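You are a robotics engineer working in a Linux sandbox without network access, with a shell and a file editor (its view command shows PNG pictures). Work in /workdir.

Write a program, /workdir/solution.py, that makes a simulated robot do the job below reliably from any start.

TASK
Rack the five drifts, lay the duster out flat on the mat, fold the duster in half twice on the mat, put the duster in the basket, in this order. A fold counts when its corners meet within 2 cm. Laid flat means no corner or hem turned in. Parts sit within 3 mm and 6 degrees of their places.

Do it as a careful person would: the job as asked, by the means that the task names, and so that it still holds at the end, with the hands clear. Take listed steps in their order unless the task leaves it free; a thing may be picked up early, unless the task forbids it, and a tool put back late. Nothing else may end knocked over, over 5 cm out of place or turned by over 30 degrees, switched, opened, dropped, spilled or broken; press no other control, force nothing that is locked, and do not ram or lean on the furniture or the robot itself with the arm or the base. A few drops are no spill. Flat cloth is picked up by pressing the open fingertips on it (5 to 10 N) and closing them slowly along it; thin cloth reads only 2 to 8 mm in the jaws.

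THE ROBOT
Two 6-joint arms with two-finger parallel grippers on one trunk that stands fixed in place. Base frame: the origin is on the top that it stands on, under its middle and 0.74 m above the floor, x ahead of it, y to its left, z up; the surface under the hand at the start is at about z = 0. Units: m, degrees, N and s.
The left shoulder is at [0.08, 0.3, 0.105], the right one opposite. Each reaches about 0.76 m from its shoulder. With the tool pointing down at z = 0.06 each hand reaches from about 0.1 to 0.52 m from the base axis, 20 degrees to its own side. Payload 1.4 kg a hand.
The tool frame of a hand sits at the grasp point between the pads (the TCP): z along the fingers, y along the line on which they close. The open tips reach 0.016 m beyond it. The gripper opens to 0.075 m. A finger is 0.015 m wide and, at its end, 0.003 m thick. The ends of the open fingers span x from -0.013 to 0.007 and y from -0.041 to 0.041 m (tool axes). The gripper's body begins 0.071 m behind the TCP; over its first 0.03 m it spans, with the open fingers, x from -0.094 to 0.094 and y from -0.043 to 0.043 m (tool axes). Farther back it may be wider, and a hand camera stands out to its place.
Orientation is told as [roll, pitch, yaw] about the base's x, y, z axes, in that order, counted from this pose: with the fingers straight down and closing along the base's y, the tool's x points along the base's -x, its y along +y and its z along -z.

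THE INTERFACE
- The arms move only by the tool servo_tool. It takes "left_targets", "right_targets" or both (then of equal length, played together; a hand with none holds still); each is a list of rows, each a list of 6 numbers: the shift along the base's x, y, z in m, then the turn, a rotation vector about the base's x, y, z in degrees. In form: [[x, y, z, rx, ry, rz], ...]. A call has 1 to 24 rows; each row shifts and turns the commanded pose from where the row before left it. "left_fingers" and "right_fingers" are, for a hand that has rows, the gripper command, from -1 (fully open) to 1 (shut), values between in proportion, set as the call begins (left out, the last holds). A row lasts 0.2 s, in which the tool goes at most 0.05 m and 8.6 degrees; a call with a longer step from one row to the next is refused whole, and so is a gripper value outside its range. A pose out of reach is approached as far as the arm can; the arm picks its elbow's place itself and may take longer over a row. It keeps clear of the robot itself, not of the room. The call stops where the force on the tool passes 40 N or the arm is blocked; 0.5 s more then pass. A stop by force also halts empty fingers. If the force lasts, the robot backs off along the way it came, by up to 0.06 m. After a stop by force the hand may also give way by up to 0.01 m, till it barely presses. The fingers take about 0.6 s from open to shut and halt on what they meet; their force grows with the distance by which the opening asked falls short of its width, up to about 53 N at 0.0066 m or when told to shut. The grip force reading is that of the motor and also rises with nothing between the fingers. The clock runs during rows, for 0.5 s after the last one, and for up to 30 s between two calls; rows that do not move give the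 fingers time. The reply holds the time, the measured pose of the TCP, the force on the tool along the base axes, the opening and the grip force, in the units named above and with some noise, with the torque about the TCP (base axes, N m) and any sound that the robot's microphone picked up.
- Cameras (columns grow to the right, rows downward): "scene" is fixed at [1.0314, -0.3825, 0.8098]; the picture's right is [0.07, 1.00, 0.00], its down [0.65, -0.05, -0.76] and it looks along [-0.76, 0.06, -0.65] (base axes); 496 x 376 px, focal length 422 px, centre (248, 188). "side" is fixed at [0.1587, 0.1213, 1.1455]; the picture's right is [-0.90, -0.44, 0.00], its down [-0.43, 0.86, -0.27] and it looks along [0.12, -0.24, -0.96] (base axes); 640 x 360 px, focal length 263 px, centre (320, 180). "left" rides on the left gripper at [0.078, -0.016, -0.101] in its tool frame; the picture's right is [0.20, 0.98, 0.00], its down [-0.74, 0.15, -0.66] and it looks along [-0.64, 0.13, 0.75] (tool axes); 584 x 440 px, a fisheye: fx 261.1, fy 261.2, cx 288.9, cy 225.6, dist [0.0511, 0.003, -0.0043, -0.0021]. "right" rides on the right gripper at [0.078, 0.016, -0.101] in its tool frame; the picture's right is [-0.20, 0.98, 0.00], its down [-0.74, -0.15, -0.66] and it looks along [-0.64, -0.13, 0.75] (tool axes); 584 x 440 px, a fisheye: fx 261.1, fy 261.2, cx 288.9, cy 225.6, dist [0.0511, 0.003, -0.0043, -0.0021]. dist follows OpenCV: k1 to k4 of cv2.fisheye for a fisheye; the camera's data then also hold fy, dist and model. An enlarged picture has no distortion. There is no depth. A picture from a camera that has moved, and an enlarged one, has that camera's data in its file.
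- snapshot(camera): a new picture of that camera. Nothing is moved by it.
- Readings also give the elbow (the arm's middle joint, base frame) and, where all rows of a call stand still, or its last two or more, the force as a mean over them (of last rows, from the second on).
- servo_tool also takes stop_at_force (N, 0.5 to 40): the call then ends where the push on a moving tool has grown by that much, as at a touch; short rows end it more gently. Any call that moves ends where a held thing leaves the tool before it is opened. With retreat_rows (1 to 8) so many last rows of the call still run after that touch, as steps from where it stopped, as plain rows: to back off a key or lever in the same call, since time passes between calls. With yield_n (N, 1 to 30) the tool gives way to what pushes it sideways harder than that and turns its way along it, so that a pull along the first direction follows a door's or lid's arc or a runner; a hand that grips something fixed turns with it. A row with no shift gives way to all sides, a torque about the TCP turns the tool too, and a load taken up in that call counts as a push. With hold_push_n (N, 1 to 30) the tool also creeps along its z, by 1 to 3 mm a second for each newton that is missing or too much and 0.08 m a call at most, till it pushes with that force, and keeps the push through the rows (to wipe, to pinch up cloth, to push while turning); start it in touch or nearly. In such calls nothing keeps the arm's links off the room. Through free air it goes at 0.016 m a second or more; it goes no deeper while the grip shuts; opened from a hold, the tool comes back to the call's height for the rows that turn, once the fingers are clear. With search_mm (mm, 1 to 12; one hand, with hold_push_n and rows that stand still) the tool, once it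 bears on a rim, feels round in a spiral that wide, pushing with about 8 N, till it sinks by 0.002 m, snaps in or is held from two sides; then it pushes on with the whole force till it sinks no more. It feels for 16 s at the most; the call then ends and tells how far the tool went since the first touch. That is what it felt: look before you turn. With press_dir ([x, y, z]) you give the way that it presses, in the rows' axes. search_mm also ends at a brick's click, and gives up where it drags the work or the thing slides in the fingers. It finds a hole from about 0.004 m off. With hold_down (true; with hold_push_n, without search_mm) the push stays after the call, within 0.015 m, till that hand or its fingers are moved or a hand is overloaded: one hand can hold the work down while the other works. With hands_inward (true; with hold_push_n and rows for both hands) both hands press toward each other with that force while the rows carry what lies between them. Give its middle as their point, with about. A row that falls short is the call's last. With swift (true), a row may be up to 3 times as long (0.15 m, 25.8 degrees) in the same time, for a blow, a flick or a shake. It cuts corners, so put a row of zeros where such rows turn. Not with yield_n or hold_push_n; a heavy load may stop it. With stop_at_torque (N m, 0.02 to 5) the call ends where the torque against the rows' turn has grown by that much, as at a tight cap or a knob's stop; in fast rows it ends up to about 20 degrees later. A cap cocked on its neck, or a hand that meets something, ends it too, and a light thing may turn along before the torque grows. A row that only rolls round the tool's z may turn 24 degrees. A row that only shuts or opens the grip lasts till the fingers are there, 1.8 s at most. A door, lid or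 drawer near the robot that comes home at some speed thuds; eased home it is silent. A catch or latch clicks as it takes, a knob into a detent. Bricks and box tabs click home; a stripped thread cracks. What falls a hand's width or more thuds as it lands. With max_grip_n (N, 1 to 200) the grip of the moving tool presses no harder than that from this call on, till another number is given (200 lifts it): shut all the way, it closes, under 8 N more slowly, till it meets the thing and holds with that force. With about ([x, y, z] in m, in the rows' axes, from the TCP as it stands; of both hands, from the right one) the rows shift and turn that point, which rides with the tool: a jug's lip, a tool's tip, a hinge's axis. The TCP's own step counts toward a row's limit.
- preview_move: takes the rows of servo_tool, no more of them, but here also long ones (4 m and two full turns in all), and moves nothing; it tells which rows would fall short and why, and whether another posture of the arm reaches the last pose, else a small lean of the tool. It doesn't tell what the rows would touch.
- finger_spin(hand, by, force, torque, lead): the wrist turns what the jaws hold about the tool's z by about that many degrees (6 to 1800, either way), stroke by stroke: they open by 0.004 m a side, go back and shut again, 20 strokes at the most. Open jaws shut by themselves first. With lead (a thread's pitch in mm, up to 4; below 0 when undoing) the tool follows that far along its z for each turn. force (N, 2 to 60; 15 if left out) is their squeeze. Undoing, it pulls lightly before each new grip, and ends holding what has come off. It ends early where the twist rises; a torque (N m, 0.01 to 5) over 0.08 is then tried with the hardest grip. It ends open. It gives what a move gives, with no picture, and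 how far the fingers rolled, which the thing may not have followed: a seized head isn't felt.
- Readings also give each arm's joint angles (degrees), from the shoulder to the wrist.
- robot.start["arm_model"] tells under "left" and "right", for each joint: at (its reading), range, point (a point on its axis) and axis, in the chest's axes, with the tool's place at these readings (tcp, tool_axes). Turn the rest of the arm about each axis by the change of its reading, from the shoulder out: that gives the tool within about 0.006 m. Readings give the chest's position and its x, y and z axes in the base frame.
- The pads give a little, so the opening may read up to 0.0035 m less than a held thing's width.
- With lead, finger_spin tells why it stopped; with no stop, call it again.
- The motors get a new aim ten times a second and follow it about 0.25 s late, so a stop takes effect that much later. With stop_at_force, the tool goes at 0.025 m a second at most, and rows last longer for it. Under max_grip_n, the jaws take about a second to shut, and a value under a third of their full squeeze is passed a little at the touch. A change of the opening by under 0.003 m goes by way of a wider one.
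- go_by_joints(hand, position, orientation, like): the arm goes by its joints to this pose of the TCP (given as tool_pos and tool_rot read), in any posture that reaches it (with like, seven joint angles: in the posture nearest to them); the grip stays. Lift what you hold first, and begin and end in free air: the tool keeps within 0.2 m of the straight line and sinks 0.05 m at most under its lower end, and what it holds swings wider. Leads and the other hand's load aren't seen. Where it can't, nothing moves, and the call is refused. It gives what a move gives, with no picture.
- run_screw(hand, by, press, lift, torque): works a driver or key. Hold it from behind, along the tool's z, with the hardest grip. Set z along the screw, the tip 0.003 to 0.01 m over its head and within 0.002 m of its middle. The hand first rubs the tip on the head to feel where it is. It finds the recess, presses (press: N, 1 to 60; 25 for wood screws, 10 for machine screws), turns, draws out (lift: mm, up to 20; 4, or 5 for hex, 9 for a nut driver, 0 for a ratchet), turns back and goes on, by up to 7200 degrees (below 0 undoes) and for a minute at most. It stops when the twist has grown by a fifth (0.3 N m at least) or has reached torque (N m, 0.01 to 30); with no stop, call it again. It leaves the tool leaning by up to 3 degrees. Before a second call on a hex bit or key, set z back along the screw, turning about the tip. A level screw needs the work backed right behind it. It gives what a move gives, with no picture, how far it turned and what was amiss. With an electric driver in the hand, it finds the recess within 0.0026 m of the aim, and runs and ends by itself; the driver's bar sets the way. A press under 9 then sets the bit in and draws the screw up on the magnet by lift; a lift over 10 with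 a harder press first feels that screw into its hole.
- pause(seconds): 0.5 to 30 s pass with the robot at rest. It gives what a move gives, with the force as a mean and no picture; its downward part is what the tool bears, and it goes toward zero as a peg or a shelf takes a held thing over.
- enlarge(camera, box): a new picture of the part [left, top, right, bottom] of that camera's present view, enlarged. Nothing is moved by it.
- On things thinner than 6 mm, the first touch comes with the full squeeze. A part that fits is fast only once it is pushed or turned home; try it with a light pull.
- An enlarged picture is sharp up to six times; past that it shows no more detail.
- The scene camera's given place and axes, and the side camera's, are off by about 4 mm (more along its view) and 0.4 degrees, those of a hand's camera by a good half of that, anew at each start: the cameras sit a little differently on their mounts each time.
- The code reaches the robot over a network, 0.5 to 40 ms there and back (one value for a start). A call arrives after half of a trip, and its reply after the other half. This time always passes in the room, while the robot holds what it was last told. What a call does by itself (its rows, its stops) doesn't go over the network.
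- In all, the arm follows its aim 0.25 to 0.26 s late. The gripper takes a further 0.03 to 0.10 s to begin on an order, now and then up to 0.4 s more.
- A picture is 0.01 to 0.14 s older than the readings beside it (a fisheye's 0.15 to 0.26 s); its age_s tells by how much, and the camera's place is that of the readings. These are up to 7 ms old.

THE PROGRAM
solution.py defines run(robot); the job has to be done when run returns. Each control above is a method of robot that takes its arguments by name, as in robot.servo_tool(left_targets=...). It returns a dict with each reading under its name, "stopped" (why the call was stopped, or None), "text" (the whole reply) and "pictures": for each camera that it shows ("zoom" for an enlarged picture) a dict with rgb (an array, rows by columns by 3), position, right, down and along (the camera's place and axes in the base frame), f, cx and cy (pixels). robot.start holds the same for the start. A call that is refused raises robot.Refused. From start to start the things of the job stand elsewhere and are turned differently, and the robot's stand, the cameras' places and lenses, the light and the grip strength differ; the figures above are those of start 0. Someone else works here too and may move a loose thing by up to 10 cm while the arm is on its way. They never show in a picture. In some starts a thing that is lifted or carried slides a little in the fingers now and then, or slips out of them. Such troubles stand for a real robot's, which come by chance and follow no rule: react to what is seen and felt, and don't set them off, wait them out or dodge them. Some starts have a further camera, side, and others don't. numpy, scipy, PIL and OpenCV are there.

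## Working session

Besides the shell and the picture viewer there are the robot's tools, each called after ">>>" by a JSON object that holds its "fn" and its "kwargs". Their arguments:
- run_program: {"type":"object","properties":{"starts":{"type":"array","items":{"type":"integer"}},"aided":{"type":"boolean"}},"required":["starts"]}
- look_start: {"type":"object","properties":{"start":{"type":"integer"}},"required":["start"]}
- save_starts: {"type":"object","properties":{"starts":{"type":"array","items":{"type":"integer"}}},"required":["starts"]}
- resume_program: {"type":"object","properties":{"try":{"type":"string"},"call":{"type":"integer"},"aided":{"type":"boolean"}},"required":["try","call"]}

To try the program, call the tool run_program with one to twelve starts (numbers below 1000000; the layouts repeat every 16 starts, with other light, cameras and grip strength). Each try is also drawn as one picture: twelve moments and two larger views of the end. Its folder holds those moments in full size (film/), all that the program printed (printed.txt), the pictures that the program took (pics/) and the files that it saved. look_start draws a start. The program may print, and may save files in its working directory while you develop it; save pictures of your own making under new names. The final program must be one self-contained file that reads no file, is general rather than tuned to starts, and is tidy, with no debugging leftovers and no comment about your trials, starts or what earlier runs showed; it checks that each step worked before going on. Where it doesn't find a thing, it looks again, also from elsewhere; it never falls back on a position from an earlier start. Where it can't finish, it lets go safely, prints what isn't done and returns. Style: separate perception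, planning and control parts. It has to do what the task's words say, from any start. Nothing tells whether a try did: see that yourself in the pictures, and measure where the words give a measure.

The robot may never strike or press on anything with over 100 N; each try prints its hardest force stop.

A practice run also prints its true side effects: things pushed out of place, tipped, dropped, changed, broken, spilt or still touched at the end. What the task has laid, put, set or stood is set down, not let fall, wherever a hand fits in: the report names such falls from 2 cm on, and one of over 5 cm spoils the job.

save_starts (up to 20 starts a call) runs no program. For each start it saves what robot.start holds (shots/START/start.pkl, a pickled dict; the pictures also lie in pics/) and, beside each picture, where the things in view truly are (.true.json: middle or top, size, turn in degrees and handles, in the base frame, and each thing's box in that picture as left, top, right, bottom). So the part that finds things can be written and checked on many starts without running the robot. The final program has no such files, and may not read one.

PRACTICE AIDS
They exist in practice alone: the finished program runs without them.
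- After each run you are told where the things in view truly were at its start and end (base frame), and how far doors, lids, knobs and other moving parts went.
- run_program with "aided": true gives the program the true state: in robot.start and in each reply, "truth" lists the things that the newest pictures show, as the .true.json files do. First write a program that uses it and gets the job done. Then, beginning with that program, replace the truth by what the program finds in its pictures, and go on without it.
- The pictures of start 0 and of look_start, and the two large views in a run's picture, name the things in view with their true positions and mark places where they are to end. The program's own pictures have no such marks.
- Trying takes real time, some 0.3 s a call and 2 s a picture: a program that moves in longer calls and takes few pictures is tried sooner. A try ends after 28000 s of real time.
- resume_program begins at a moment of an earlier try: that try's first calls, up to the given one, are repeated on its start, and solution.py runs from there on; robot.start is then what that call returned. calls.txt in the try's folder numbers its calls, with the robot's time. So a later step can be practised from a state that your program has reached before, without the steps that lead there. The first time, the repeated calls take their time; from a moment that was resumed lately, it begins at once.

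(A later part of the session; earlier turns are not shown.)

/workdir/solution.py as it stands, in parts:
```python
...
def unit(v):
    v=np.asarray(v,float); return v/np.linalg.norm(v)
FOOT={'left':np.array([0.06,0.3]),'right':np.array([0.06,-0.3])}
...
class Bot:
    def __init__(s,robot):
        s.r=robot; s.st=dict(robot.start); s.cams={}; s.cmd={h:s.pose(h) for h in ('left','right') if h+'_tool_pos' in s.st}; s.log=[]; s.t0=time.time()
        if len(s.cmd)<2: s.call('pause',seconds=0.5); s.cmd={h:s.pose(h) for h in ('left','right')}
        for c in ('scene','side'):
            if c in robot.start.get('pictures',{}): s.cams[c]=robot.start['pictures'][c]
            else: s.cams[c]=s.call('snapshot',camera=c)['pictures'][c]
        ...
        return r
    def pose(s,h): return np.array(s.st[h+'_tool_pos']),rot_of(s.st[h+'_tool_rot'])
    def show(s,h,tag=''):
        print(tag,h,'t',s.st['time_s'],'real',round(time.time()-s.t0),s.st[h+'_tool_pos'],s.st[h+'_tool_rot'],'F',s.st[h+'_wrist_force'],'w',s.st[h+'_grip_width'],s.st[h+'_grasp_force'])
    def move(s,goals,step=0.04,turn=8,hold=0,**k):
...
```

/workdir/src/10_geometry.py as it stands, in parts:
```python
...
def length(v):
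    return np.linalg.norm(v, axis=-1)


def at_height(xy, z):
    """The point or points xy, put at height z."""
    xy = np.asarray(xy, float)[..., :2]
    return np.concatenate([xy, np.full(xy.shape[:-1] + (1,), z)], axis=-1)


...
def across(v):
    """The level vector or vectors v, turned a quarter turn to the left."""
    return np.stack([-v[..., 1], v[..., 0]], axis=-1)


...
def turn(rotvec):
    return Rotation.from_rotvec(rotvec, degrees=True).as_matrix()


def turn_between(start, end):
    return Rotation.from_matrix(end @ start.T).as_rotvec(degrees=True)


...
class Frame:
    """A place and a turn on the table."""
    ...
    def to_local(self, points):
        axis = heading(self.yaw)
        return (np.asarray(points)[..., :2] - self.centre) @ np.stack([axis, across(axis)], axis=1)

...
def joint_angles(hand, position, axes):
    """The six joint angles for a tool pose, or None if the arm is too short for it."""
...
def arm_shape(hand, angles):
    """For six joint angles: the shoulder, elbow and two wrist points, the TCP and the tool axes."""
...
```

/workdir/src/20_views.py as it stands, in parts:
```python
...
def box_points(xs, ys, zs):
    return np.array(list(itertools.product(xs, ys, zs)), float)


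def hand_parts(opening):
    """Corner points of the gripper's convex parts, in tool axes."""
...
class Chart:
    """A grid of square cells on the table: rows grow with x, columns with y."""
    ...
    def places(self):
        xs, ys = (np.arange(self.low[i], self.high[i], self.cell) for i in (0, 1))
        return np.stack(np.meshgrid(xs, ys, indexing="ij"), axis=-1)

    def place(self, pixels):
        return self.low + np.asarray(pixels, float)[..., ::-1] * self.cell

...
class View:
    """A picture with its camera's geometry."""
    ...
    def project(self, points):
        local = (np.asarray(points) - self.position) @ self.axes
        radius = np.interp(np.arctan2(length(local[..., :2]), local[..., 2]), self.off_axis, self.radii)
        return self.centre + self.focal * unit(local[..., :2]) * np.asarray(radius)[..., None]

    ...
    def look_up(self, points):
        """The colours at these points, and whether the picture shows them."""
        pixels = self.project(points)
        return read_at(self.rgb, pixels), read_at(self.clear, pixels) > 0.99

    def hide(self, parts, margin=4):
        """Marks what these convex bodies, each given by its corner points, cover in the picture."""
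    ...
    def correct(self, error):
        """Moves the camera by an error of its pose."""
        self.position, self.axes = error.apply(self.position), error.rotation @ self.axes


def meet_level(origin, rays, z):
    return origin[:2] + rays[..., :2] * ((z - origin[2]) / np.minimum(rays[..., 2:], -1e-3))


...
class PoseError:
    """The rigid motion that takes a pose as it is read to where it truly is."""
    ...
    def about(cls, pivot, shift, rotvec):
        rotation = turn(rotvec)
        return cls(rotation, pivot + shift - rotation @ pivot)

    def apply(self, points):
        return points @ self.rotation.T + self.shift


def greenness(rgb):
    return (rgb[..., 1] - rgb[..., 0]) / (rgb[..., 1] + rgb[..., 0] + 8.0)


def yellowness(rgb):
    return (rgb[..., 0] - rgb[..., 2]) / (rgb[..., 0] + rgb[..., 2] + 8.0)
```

```bash
cd /workdir && cat >> src/20_views.py <<'EOF'

def arm_parts(hand, position, axes, opening):
    """Corner points of convex bodies that cover an arm with its hand, in the base frame."""
    cube = box_points((-1, 1), (-1, 1), (-1, 1))
    parts = [position + corners @ axes.T for corners in hand_parts(opening)]
    angles = joint_angles(hand, position, axes)
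    if angles is not None:
        joints = [at_height(FOOT[hand], 0.035)] + arm_shape(hand, angles)[0]
        cube = cube @ turn(MIRROR[hand] * angles[0] * UP).T
        parts += [np.vstack([a + 0.036 * cube, b + 0.036 * cube]) for a, b in zip(joints, joints[1:])]
    return parts


def peak_offsets(scores, offsets):
    """For each row of scores, the offset of its peak (between samples) and the peak's height."""
    best = np.clip(scores.argmax(axis=1), 1, scores.shape[1] - 2)
    before, top, after = (scores[np.arange(len(scores)), best + i] for i in (-1, 0, 1))
    between = np.clip(0.5 * (after - before) / np.maximum(2 * top - before - after, 1e-9), -1, 1)
    return offsets[best] + between * (offsets[1] - offsets[0]), top

EOF
cat > src/30_mat.py <<'EOF'

# ======================================================================================
# Perception: the mat, to which all pictures are tied
# ======================================================================================

MAT_SIZE = np.array([0.414, 0.444])
MAT_TOP = 0.003


def rectangle_rim(frame, size, count=24):
    """Points along a rectangle's sides, and the outward normals there."""
    corners = frame.corners(size)
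    sides = np.roll(corners, -1, axis=0) - corners
    share = np.linspace(0.04, 0.96, count)[None, :, None]
    return (corners[:, None] + share * sides[:, None]).reshape(-1, 2), np.repeat(-across(unit(sides)), count, axis=0)


def is_table(rgb):
    return greenness(rgb) > 0.1


def is_grey(rgb):
    return (np.abs(greenness(rgb)) < 0.07) & (np.abs(yellowness(rgb)) < 0.16)


def mat_edge_pixels(view, mat, search):
    """Finds the mat's edge within `search` of where it is expected: pixels, rim points, normals."""
    points, normals = rectangle_rim(mat, MAT_SIZE)
    facing = np.einsum("ij,ij->i", view.position[:2] - points, normals) > 0
    points = np.column_stack([points, np.where(facing, 0.0, MAT_TOP)])
    offsets = np.arange(-search - 0.008, search + 0.008, 0.001)
    normals3 = at_height(normals, 0.0)
    rgb, shown = view.look_up(points[:, None] + offsets[None, :, None] * normals3[:, None])
    fits = np.roll(is_grey(rgb) & shown, 6, axis=1) & np.roll(is_table(rgb) & shown, -6, axis=1)
    fits[:, :6] = fits[:, -6:] = False
    rise = ndimage.gaussian_filter1d(rgb[..., 1] - rgb[..., 0], 1.5, axis=1, order=1)
    offset, strength = peak_offsets(np.where(fits, rise, 0.0), offsets)
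    good = strength > 1.0
    return view.project(points + offset[:, None] * normals3)[good], points[good], normals[good]


def mat_gaps(origin, rays, points, normals):
    """How far outside the mat's sides these rays meet the table."""
    hits = meet_level(origin, rays, points[:, 2:])
    return np.einsum("ij,ij->i", hits - points[:, :2], normals)


def find_mat(view):
    """The mat's frame as this picture shows it, or None."""
    chart = Chart(np.array([-0.15, -0.85]), np.array([0.65, 0.45]), 0.005)
    rgb, shown = view.look_up(at_height(chart.places(), MAT_TOP))
    table = (is_table(rgb) & shown).astype(np.float32)
    if table.sum() < 200:
        return None
    dark = (is_grey(rgb) & shown & (rgb[..., 1] < np.median(rgb[table > 0][:, 1]))).astype(np.float32)
    window = Chart(np.full(2, -0.33), np.full(2, 0.3325), chart.cell).places()
    best, mat = 0.0, None
    for yaw in range(-90, 90, 5):
        outside = (np.abs(Frame(np.zeros(2), yaw).to_local(window)) - MAT_SIZE / 2).max(axis=-1)
        inner, outer = ((np.abs(outside - middle) < 0.012).astype(np.float32) for middle in (-0.012, 0.012))
        score = cv2.filter2D(dark - table, -1, inner / inner.sum() - outer / outer.sum(), borderType=cv2.BORDER_CONSTANT)
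        _, top, _, pixel = cv2.minMaxLoc(score)
        if top > best:
            best, mat = top, Frame(chart.place(pixel), float(yaw))
    if best < 0.7:
        return None
    for search in (0.025, 0.008):
        pixels, points, normals = mat_edge_pixels(view, mat, search)
        if len(pixels) < 20:
            return None
        gaps = mat_gaps(view.position, view.rays(pixels), points, normals)
        slopes = np.column_stack([normals, np.einsum("ij,ij->i", across(points[:, :2] - mat.centre), normals),
                                  np.ones(len(gaps))])
        fit = least_squares(lambda x: np.append(slopes @ x - gaps, x[3]), np.zeros(4), loss="soft_l1", f_scale=0.002).x
        mat = Frame(mat.centre + fit[:2], mat.yaw + np.degrees(fit[2]))
    return mat


def tie_to_mat(view, mat, pivot, shift_doubt, turn_doubt):
    """Corrects a view's pose by the mat's edges. Returns the error found, or None without edges enough."""
    position, axes = view.position, view.axes
    doubt = np.repeat([shift_doubt, turn_doubt], 3)
    x = np.zeros(6)
    for search, scale in ((0.05, 4.0), (0.015, 1.5), (0.005, 1.0)):
        pixels, points, normals = mat_edge_pixels(view, mat, search)
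        view.position, view.axes = position, axes
        if len(pixels) < 10:
            return None
        rays = view.rays(pixels)
        tangent = unit(view.project(points + at_height(0.001 * across(normals), 0.0)) - view.project(points))
        step = view.project(points + at_height(0.001 * normals, 0.0)) - view.project(points)
        weight = np.minimum(np.abs(np.einsum("ij,ij->i", step, across(tangent))), 1.0) * 2000

        def misfit(x):
            error = PoseError.about(pivot, *(x * doubt).reshape(2, 3))
            gaps = weight * mat_gaps(error.apply(position), rays @ error.rotation.T, points, normals)
            return np.append(np.sign(gaps) * scale * np.sqrt(np.log1p((gaps / scale) ** 2)), x)

        x = least_squares(misfit, x, method="lm", max_nfev=150).x
        error = PoseError.about(pivot, *(x * doubt).reshape(2, 3))
        view.correct(error)
    return error

EOF
cat > dev.py <<'EOF'
"""offline helpers"""
import glob,pickle,sys,json,time
for _f in sorted(glob.glob('/workdir/src/*.py')): exec(compile(open(_f).read(),_f,'exec'))
np.set_printoptions(suppress=True,linewidth=200,precision=4)
def shots(run):
    out=[]
    with open(f'/workdir/runs/{run}/shots.pkl','rb') as f:
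        while True:
            try: tag,cam,pic,st=pickle.load(f)
            except EOFError: break
            pic['rgb']=cv2.imdecode(pic['rgb'],1); out.append((tag,cam,pic,st))
    return out
def pose_of(st,h): return np.array(st[h+'_tool_pos']),Rotation.from_euler('xyz',st[h+'_tool_rot'],degrees=True).as_matrix()@FINGERS_DOWN
def view_of(pic,st):
    v=View(pic)
    for h in HANDS: v.hide(arm_parts(h,*pose_of(st,h),st[h+'_grip_width']))
    return v
def tile(ims,cols,out='/workdir/my/m.png',w=None,labels=None):
    ims=[np.ascontiguousarray(np.clip(i,0,255).astype(np.uint8)) for i in ims]
    ims=[np.dstack([i]*3) if i.ndim==2 else i for i in ims]
    if w: ims=[cv2.resize(i,(w,i.shape[0]*w//i.shape[1]),interpolation=cv2.INTER_AREA) for i in ims]
    if labels:
        for i,l in zip(ims,labels): cv2.putText(i,str(l),(2,11),0,0.4,(0,0,0),2); cv2.putText(i,str(l),(2,11),0,0.4,(255,255,255),1)
    H=max(i.shape[0] for i in ims);W=max(i.shape[1] for i in ims)
    ims=[np.pad(i,((0,H-i.shape[0]),(0,W-i.shape[1]),(0,0))) for i in ims]
    while len(ims)%cols: ims.append(ims[0]*0)
    cv2.imwrite(out,np.vstack([np.hstack(ims[i:i+cols]) for i in range(0,len(ims),cols)])[:,:,::-1])
def true(st,name): return next(t for t in st['truth'] if t['name'].startswith(name))
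EOF
cat > /tmp/t.py <<'EOF'
from dev import *
ims=[]
for s in (1,3,6,11):
    S=shots(f'009_start{s}'); mat=Frame(np.array(true(S[0][3],'mat')['top'][:2]),0.)
    ch=Chart(mat.centre-[0.23,0.26],mat.centre+[0.26,0.26],0.0016)
    rows={'left':[],'right':[]}
    for tag,cam,pic,st in S:
        v=view_of(pic,st)
        if tag=='mat':
            t=time.time(); m=find_mat(v); print(s,cam,m,round(time.time()-t,2)); e=tie_to_mat(v,mat,v.position,0.006,0.5)
        elif tag in('park','rand','rack') and cam in HANDS:
            p,R=pose_of(st,cam); e=tie_to_mat(v,mat,p,0.006,3.)
            if e is None: print('none'); continue
            w=Rotation.from_matrix(e.rotation).as_rotvec(degrees=True)
            dq=joint_angles(cam,e.apply(p),e.rotation@R)-joint_angles(cam,p,R)
            rows[cam].append(dq)
            if s in(1,): print(s,cam[0],tag,joint_angles(cam,p,R).round(),'dp',((e.apply(p)-p)*1000).round(1),'w',w.round(1),'dq',dq.round(1),len(mat_edge_pixels(v,mat,0.003)[0]))
        if tag in('mat','park'):
            rgb,sh=v.look_up(at_height(ch.places(),0.003)); rgb[~sh]=rgb[~sh]*0.6+[60,0,60]; rgb=np.ascontiguousarray(rgb)
            cv2.polylines(rgb,[ch.pixel(mat.corners(MAT_SIZE)).round().astype(np.int32)],True,(255,0,0),1); ims.append(rgb)
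    for h in HANDS: print(s,h,np.median(rows[h],0).round(1),np.std(rows[h],0).round(1))
tile(ims,8,w=245)
EOF
PYTHONPATH=/workdir python3 /tmp/t.py
```

```text
Traceback (most recent call last):
  File "/tmp/t.py", line 1, in <module>
    from dev import *
  File "/workdir/dev.py", line 3, in <module>
    for _f in sorted(glob.glob('/workdir/src/*.py')): exec(compile(open(_f).read(),_f,'exec'))
                                                      ~~~~^^^^^^^^^^^^^^^^^^^^^^^^^^^^^^^^^^^^
  File "/workdir/src/10_geometry.py", line 9, in <module>
    import cv2
ModuleNotFoundError: No module named 'cv2'
```

View /workdir/my/m.png

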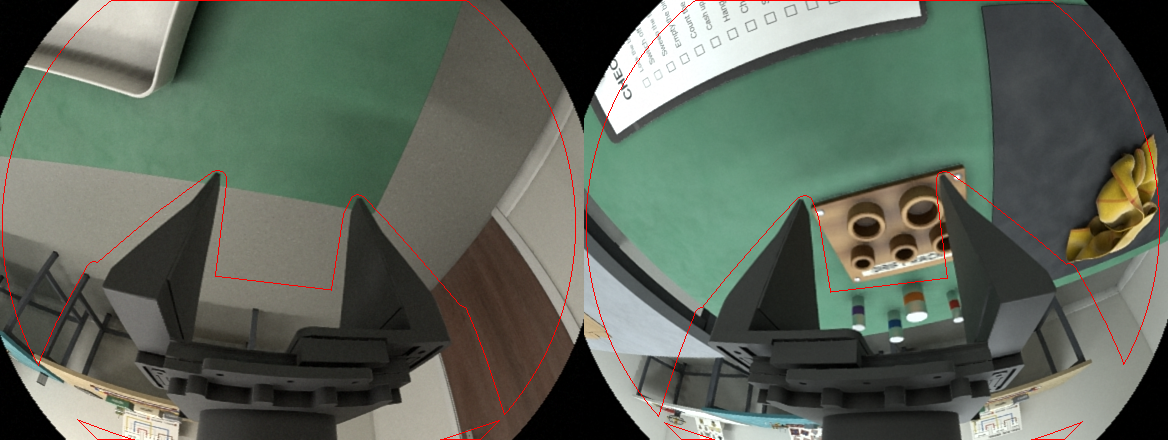

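```bash
cd /workdir; python3 - < /tmp/t.py
```

```text
1 r park [-47. -40. 111.  80.  75. 104.] dp [ -3.4   8.1 -15.1] w [-1.9  2.5  3.4] dq [ 3.1 -1.3  2.8 -0.6  2.6 -1.7] 65
1 l park [43.  1. 72. 66. 58. 57.] dp [ -3.4 -10.2  -8.6] w [ 0.7 -1.6 -0.9] dq [ 2.3  0.2  1.6 -2.4  2.1 -0.1] 59
1 scene Frame(centre=array([ 0.2204, -0.2971]), yaw=np.float64(0.43618510395009086)) 0.11
1 side Frame(centre=array([ 0.2113, -0.3115]), yaw=np.float64(-0.19946804640490992)) 0.11
1 l rand [48. 31. 61. 80. 88. 57.] dp [-1.1 -3.7 -1. ] w [-0.3  1.8 -0.8] dq [-0.1  1.9 -2.5  1.6 -1.6 -0.8] 29
1 l rand [ 65.  37.  39.  81.  91. -10.] dp [  0.2  -9.4 -12.3] w [ 0.5 -0.8 -0.4] dq [ 0.9  1.3  0.9 -2.   1.1  0.1] 46
1 l rand [62. 43. 33. 70. 90.  4.] dp [ -2.1 -10.1 -11. ] w [ 1.1 -1.2 -1. ] dq [ 1.2  2.7 -2.2 -0.   1.4 -0.7] 45
1 l rand [61. 36. 53. 80. 91. -5.] dp [ -2.   -9.  -12.6] w [ 0.5 -0.8 -0.7] dq [ 1.2  1.3  0.8 -2.1  1.   0.2] 46
1 l rand [ 71.  38.  47.  81.  91. -29.] dp [ -0.   -9.1 -14.8] w [ 0.4 -0.7 -0.5] dq [ 0.7  1.6  0.8 -2.3  0.8 -0. ] 62
1 l rand [51. 48. 29. 80. 88. 62.] dp [-2.8 -8.  -7.8] w [ 1.   0.2 -1.2] dq [  0.9   6.5 -10.9   5.3   0.3  -0.4] 39
1 l rand [ 51.  48.  30.  79.  90. -28.] dp [-4.3 -8.3 -4. ] w [ 0.9 -0.8 -0.6] dq [ 1.4  1.7 -2.1  0.6  1.4  0.3] 43
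1 r rand [ 26.  -1. 101.  80.  91.  52.] dp [ 2.9 -8.6 -5.9] w [-2.7  0.2  5. ] dq [ 0.1  1.4 -0.1 -0.1  2.4 -4.9] 37
1 r rand [ 24.   9.  90.  81.  91. -59.] dp [ 1.5  3.6 -3.1] w [-2.9  0.1  4.1] dq [ 2.1  1.1 -0.   0.2  2.5 -2. ] 39
1 r rand [ -8. -14. 112.  81.  91.  58.] dp [-2.8 -0.5 -6.8] w [-1.7  1.4  5.1] dq [ 1.8  1.   0.7 -0.6  1.9 -3.3] 31
1 r rand [16. 13. 84. 81. 90. 35.] dp [ 3.1 -5.4 -5.6] w [-2.5  0.5  4.2] dq [ 0.5  1.6 -0.8  0.2  2.2 -3.7] 40
1 r rand [  6.  16.  81.  81.  91. -35.] dp [ 1.5  0.8 -2.9] w [-1.6  1.2  4.4] dq [ 1.2  1.  -0.3  0.6  1.4 -3.3] 33
1 r rand [ 32.  -3. 101.  82.  90. -38.] dp [-0.1  1.2 -3.2] w [-3.5 -0.6  3.8] dq [ 2.8  0.9  0.5  0.1  3.2 -1. ] 39
1 r rand [ 14.  -4. 107.  78.  90.  57.] dp [ 0.4 -4.1 -7.3] w [-2.7  0.7  5.2] dq [ 1.3  1.7 -0.1 -0.3  2.5 -3.9] 39
1 r rand [18. 17. 74. 80. 90.  5.] dp [ 0.7 -2.6 -5.6] w [-3.2 -0.4  3.6] dq [ 1.3  0.2  1.  -0.7  2.9 -2.7] 34
1 r rand [-28.   7.  91.  81.  90. -29.] dp [ 1.1  6.1 -4.7] w [-0.3  1.7  4.2] dq [ 2.2  0.3  1.  -0.   1.  -2. ] 39
1 r rack [-64.  31.  59.  80.  90. -10.] dp [-2.5  6.2 -1.3] w [2.8 3.2 4.7] dq [ 1.   2.6 -3.5  4.8  1.2 -3.9] 12
1 r rack [-65.  14.  98.  48.  89.  -6.] dp [ 0.  10.4  0.7] w [ 4.2 -0.2  3.8] dq [-0.3  1.3 -2.3  4.9 -3.2 -3.3] 10
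1 r rack [-63.  25.  82.  72.  89. -41.] dp [-1.   9.6  1. ] w [1.3 1.9 4.4] dq [ 1.4 -0.6  1.   1.7  1.  -3. ] 23
none
1 r rack [-50.  31.  62.  80.  88. -19.] dp [-2.4  8.7 -1.4] w [0.7 2.7 4.1] dq [ 1.4  0.1  0.4  1.9  1.3 -2.8] 20
none
1 left [ 1.   1.7 -0.7 -1.   1.  -0.1] [0.6 1.8 3.8 2.5 1.  0.4]
1 right [ 1.3  1.   0.2  0.1  2.  -3.2] [0.9 1.  1.5 1.8 1.5 1. ]
3 scene Frame(centre=array([ 0.2234, -0.3034]), yaw=np.float64(-0.03357364890580418)) 0.1
3 side Frame(centre=array([ 0.2158, -0.2962]), yaw=np.float64(0.07949491463490832)) 0.1Traceback (most recent call last):
  File "<stdin>", line 15, in <module>
TypeError: unsupported operand type(s) for -: 'NoneType' and 'float'
```

View /workdir/my/m.png

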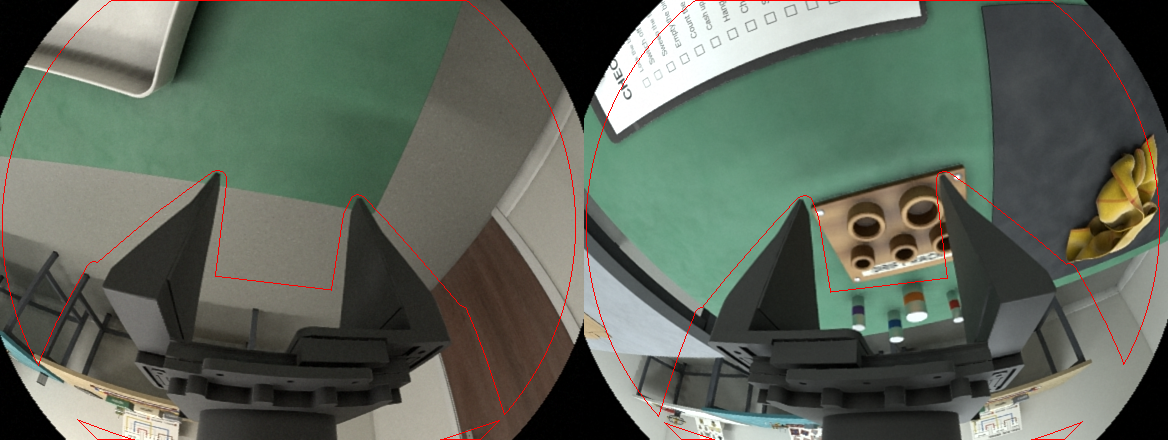

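```bash
cd /workdir && cat > /tmp/t2.py <<'EOF'
from dev import *
def jac(h,q):
    _,p,R=arm_shape(h,q); J=[]
    for i in range(6):
        _,p1,R1=arm_shape(h,q+0.01*np.eye(6)[i]); J.append(np.r_[p1-p,turn_between(R,R1)]*100)
    return np.array(J).T
for s in (1,3,6,11):
    S=shots(f'009_start{s}'); mat=Frame(np.array(true(S[0][3],'mat')['top'][:2]),0.)
    for h in HANDS:
        D=[]; prev=None
        for tag,cam,pic,st in S:
            if cam!=h or tag not in('park','rand','rack'): continue
            v=view_of(pic,st); p,R=pose_of(st,h); q=joint_angles(h,p,R); pos,ax=v.position,v.axes
            sg=np.zeros(6) if prev is None else np.clip((q-prev)/2,-1,1); prev=q
            e=tie_to_mat(v,mat,p,0.008,3.)
            if e is None: continue
            px,pts,nr=mat_edge_pixels(v,mat,0.002)
            tangent = unit(v.project(pts + at_height(0.001 * across(nr), 0.0)) - v.project(pts)); step = v.project(pts + at_height(0.001 * nr, 0.0)) - v.project(pts)
            w=np.abs(np.einsum("ij,ij->i", step, across(tangent)))*1000/0.3
            v.position,v.axes=pos,ax; rays=v.rays(px)
            x0=np.r_[e.apply(p)-p,turn_between(np.eye(3),e.rotation)]
            def g(x):
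                E=PoseError.about(p,x[:3],x[3:]); return w*mat_gaps(E.apply(pos),rays@E.rotation.T,pts,nr)
            g0=g(x0); ok=np.abs(g0)<3; H=np.array([(g(x0+1e-5*np.eye(6)[i])-g0)/1e-5 for i in range(6)]).T[ok]
            z=H@x0-g0[ok]; J=jac(h,q); P_,_,_=arm_shape(h,q)
            r=lambda a: length(a[:2]-FOOT[h]); com=0.5*(P_[3]+p)
            M=np.block([[R,np.zeros((3,3))],[np.zeros((3,3)),R]])
            G=np.column_stack([J[:,1]*(r(com)-0.02),J[:,2]*(r(com)-0.02-0.264*np.sin(np.radians(q[1]))),J[:,3]*np.sin(np.radians(q[1:4].sum()))])
            D.append((H,z,J,M,G,sg,x0,np.std(g0[ok])))
        for name,use_b in (('no backlash',0),('backlash',1)):
          def nll(ls,ret=False):
            sig=np.exp(ls); prior=np.r_[[2]*6,[0.002]*3,[0.25]*3,[4,4,1.5],[0.7*use_b+1e-4]*6]
            A=np.diag(1/prior**2); bb=np.zeros(len(prior)); c=0
            for H,z,J,M,G,sg,x0,_ in D:
                Q,Rr=np.linalg.qr(H); zz=Q.T@z; B=Rr@np.column_stack([J,M,G,J*sg]); N=np.eye(6)+Rr@J@np.diag(sig**2)@J.T@Rr.T; Ni=np.linalg.inv(N)
                A+=B.T@Ni@B; bb+=B.T@Ni@zz; c+=zz@Ni@zz+np.linalg.slogdet(N)[1]
            x=np.linalg.solve(A,bb)
            return x if ret else c-bb@x+np.linalg.slogdet(A)[1]+np.log(prior**2).sum()
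          from scipy.optimize import minimize
          r=minimize(nll,np.log([0.3]*6),bounds=[(-3.5,1)]*6); x=nll(r.x,True)
          print(s,h[0],use_b,round(r.fun),'noise',np.exp(r.x).round(2),'off',x[:6].round(1),'sag',x[12:15].round(1),'bl',x[15:].round(2) if use_b else '')
EOF
python3 - < /tmp/t2.py; sed -i '/dq=joint_angles(cam,e/,/if s in(1,)/d; /for h in HANDS: print/d' /tmp/t.py; python3 - < /tmp/t.py
```

```text
1 l 0 289 noise [0.16 0.33 0.24 0.41 0.09 0.54] off [ 1.1  0.7  1.3 -2.3  0.9 -0.1] sag [-0.9  2.  -0. ] bl 
1 l 1 293 noise [0.11 0.31 0.03 0.38 0.17 0.29] off [ 1.1  0.7  1.4 -2.1  0.8 -0.2] sag [-1.1  1.6 -0.6] bl [-0.15 -0.07 -0.28 -0.37 -0.12 -0.39]
1 r 0 520 noise [0.93 0.7  0.99 0.12 0.69 0.92] off [ 2.  -0.1  0.2  0.2  2.2 -2.5] sag [ 2.   2.9 -0.5] bl 
1 r 1 529 noise [0.9  0.77 1.01 0.14 0.71 0.93] off [ 1.9  0.1  0.2  0.2  2.2 -2.4] sag [ 1.6  2.6 -0.4] bl [-0.25 -0.    0.17 -0.11  0.12  0.08]
3 l 0 251 noise [0.24 0.14 0.12 0.03 0.13 0.39] off [-0.3  0.5 -0.   0.2 -1.   1.4] sag [0.5 1.1 0.9] bl 
3 l 1 245 noise [0.03 0.03 0.29 0.03 0.26 0.03] off [-0.3  0.1  0.4 -0.  -1.2  1.4] sag [1.2 0.7 0.3] bl [-0.24 -0.18 -0.04  0.   -0.35 -0.29]
3 r 0 364 noise [0.21 0.03 0.23 0.19 0.27 0.25] off [-1.1 -1.   1.9 -0.5 -1.9  0.4] sag [ 0.5 -2.5  0.7] bl 
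3 r 1 362 noise [0.03 0.03 0.2  0.21 0.26 0.17] off [-1.1 -1.   2.  -0.6 -2.   0.3] sag [ 0.7 -2.8  0.7] bl [-0.17 -0.09 -0.15  0.02  0.41 -0.22]
6 l 0 271 noise [0.27 0.22 0.03 0.15 0.33 0.43] off [ 0.6  0.3  0.2 -0.2  1.2  3. ] sag [0.8 1.5 0.2] bl 
6 l 1 263 noise [0.03 0.22 0.03 0.08 0.19 0.18] off [ 0.5  0.4  0.5 -0.5  1.1  2.8] sag [ 0.3  2.3 -0.1] bl [-0.29 -0.21 -0.23 -0.1  -0.34 -0.31]
6 r 0 504 noise [1.54 0.33 0.81 0.53 0.62 1.72] off [ 0.8  0.1 -0.7  1.8  2.   1.8] sag [ 4.4  1.9 -1.6] bl 
6 r 1 509 noise [1.58 0.24 0.81 0.44 0.63 1.77] off [ 0.8 -0.4 -0.6  1.8  2.   1.7] sag [ 6.   2.  -1.5] bl [ 0.07 -0.26 -0.08 -0.4   0.33 -0.09]
11 l 0 278 noise [0.16 0.26 0.03 0.25 0.21 0.48] off [ 1.2  0.5  1.  -2.2  1.3  0.9] sag [-0.2  2.1 -0.1] bl 
11 l 1 282 noise [0.18 0.28 0.03 0.25 0.3  0.14] off [ 1.2  0.4  1.2 -2.2  1.2  0.7] sag [-0.   1.6 -0.6] bl [-0.14 -0.06 -0.09 -0.21 -0.17 -0.43]
11 r 0 504 noise [2.09 0.23 0.79 0.7  1.   1.84] off [-1.1 -2.6  3.2 -3.8  0.4  1.2] sag [-1.7  0.6  2.8] bl 
11 r 1 508 noise [2.04 0.33 0.79 0.71 0.95 1.79] off [-1.  -2.8  3.3 -3.8  0.4  1.2] sag [-1.   0.6  2.8] bl [-0.14 -0.14 -0.38 -0.31  0.34 -0.18]
1 scene Frame(centre=array([ 0.2204, -0.2971]), yaw=np.float64(0.43618510395009086)) 0.17
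1 side Frame(centre=array([ 0.2113, -0.3115]), yaw=np.float64(-0.19946804640490992)) 0.16
none
none
3 scene Frame(centre=array([ 0.2234, -0.3034]), yaw=np.float64(-0.03357364890580418)) 0.17
3 side Frame(centre=array([ 0.2158, -0.2962]), yaw=np.float64(0.07949491463490832)) 0.16
none
none
none
none
6 scene Frame(centre=array([ 0.2138, -0.2033]), yaw=np.float64(-0.16613838935880607)) 0.17
6 side Frame(centre=array([ 0.2183, -0.2009]), yaw=np.float64(-0.1267813766527913)) 0.18
none
none
none
11 scene Frame(centre=array([ 0.2228, -0.3064]), yaw=np.float64(0.05227606806877795)) 0.15
11 side Frame(centre=array([ 0.2186, -0.3003]), yaw=np.float64(0.053943200211833985)) 0.15
none
none
none
none
```

View /workdir/my/m.png

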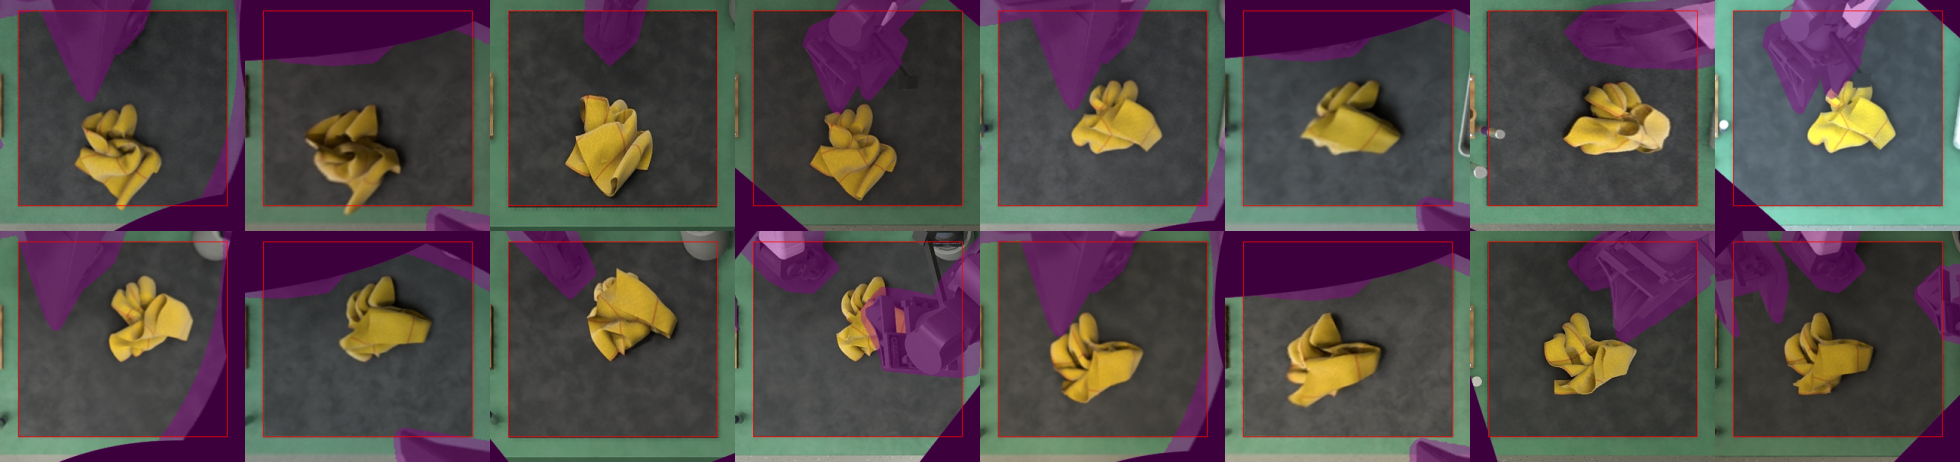

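```bash
cd /workdir && sed -i 's/\[0.7\*use_b+1e-4\]\*6\]/[0.7*use_b+1e-4]*6,[0.015]*3]/; s/np.column_stack(\[J,M,G,J\*sg\])/np.column_stack([J,M,G,J*sg,np.eye(6)[:,:3]])/; s/x\[15:\].round(2) if use_b else ..)/x[15:21].round(2) if use_b else "", (x[21:]*1000).round(1))/' /tmp/t2.py && python3 - < /tmp/t2.py
```

```text
1 l 0 285 noise [0.21 0.26 0.19 0.22 0.1  0.35] off [-0.2  0.2  1.3 -1.5  0.1 -1.3] sag [-0.7  0.2  0.3] bl  [-5.8 -6.7 -4.8]
1 l 1 283 noise [0.03 0.28 0.19 0.13 0.09 0.18] off [-0.4 -0.1  1.5 -1.2 -0.1 -1.5] sag [-0.4 -0.1 -0.5] bl [-0.27 -0.09 -0.14 -0.23 -0.16 -0.21] [-6.6 -7.8 -5. ]
1 r 0 446 noise [0.3  0.11 0.03 0.3  0.64 0.36] off [ 0.5 -1.3  0.4  0.9  1.8 -4. ] sag [2.1 3.2 1.2] bl  [ 6.9  4.9 -5.8]
1 r 1 456 noise [0.19 0.11 0.03 0.31 0.65 0.3 ] off [ 0.3 -1.2  0.7  0.8  1.7 -4.2] sag [1.9 2.9 1.3] bl [-0.16 -0.14 -0.12 -0.18  0.34 -0.14] [ 6.8  5.6 -5. ]
3 l 0 252 noise [0.25 0.08 0.15 0.03 0.11 0.29] off [-0.8 -0.1 -0.5  1.9 -1.2  1. ] sag [-0.1  0.3  0.4] bl  [ 0.3 -5.1 -9.7]
3 l 1 245 noise [0.03 0.03 0.23 0.03 0.22 0.03] off [-0.5 -0.5 -0.3  1.7 -1.2  1.2] sag [ 0.6  0.5 -0.2] bl [-0.25 -0.07  0.02 -0.03 -0.25 -0.27] [ 2.1 -4.1 -9.5]
3 r 0 354 noise [0.27 0.12 0.06 0.16 0.15 0.25] off [-0.2 -0.9  0.5  1.3 -1.7  1.3] sag [ 1.4 -5.5  0.4] bl  [ 0.6 -4.  -9. ]
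3 r 1 356 noise [0.03 0.16 0.03 0.22 0.15 0.15] off [-0.5 -0.5  0.6  1.4 -1.9  0.9] sag [ 0.1 -6.3  0.1] bl [-0.19 -0.05 -0.09  0.21  0.26 -0.17] [ 0.5 -3.3 -9.3]
6 l 0 263 noise [0.52 0.03 0.18 0.03 0.37 0.03] off [-1.1  1.7 -0.2  0.6  0.6  1.4] sag [-2.1 -1.4  0.9] bl  [-10.   -4.5  -6.4]
6 l 1 260 noise [0.03 0.03 0.25 0.03 0.14 0.14] off [-0.5  1.2 -0.7  1.   0.7  1.9] sag [-1.4  0.1  0.1] bl [-0.37 -0.09 -0.14  0.   -0.29 -0.25] [-5.5 -4.  -7.2]
6 r 0 397 noise [0.18 0.14 0.03 0.3  0.55 0.41] off [ 0.5 -0.9 -0.   3.   1.7  1.6] sag [2.6 1.2 0.5] bl  [12.6  1.  -6.5]
6 r 1 398 noise [0.03 0.15 0.03 0.25 0.56 0.3 ] off [ 0.3 -1.2  0.3  2.6  1.7  1.3] sag [3.1 1.8 1. ] bl [-0.15 -0.14 -0.12 -0.29  0.41 -0.27] [12.3  1.2 -4.8]
11 l 0 268 noise [0.24 0.24 0.19 0.03 0.03 0.33] off [-0.4  0.3  1.2 -1.8  0.4 -0.6] sag [-0.4  0.5  0.2] bl  [-8.5 -6.8 -3.2]
11 l 1 271 noise [0.03 0.23 0.26 0.03 0.14 0.14] off [-0.3 -0.1  1.5 -1.8  0.4 -0.6] sag [-0.3  1.  -0.1] bl [-0.27 -0.13 -0.14 -0.01 -0.2  -0.2 ] [-7.5 -7.1 -4.3]
11 r 0 359 noise [0.17 0.03 0.17 0.15 0.27 0.37] off [ 0.1 -1.3  0.7 -3.1  1.2  2.5] sag [ 1.  -0.3  0.7] bl  [-12.2  -1.2  -3.4]
11 r 1 364 noise [0.03 0.04 0.03 0.31 0.28 0.34] off [ 0.  -0.5  0.3 -2.8  1.2  2.3] sag [-1.2 -1.4  0.3] bl [-0.2  -0.08 -0.15  0.2   0.29 -0.2 ] [-13.2  -0.4  -4.6]
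```

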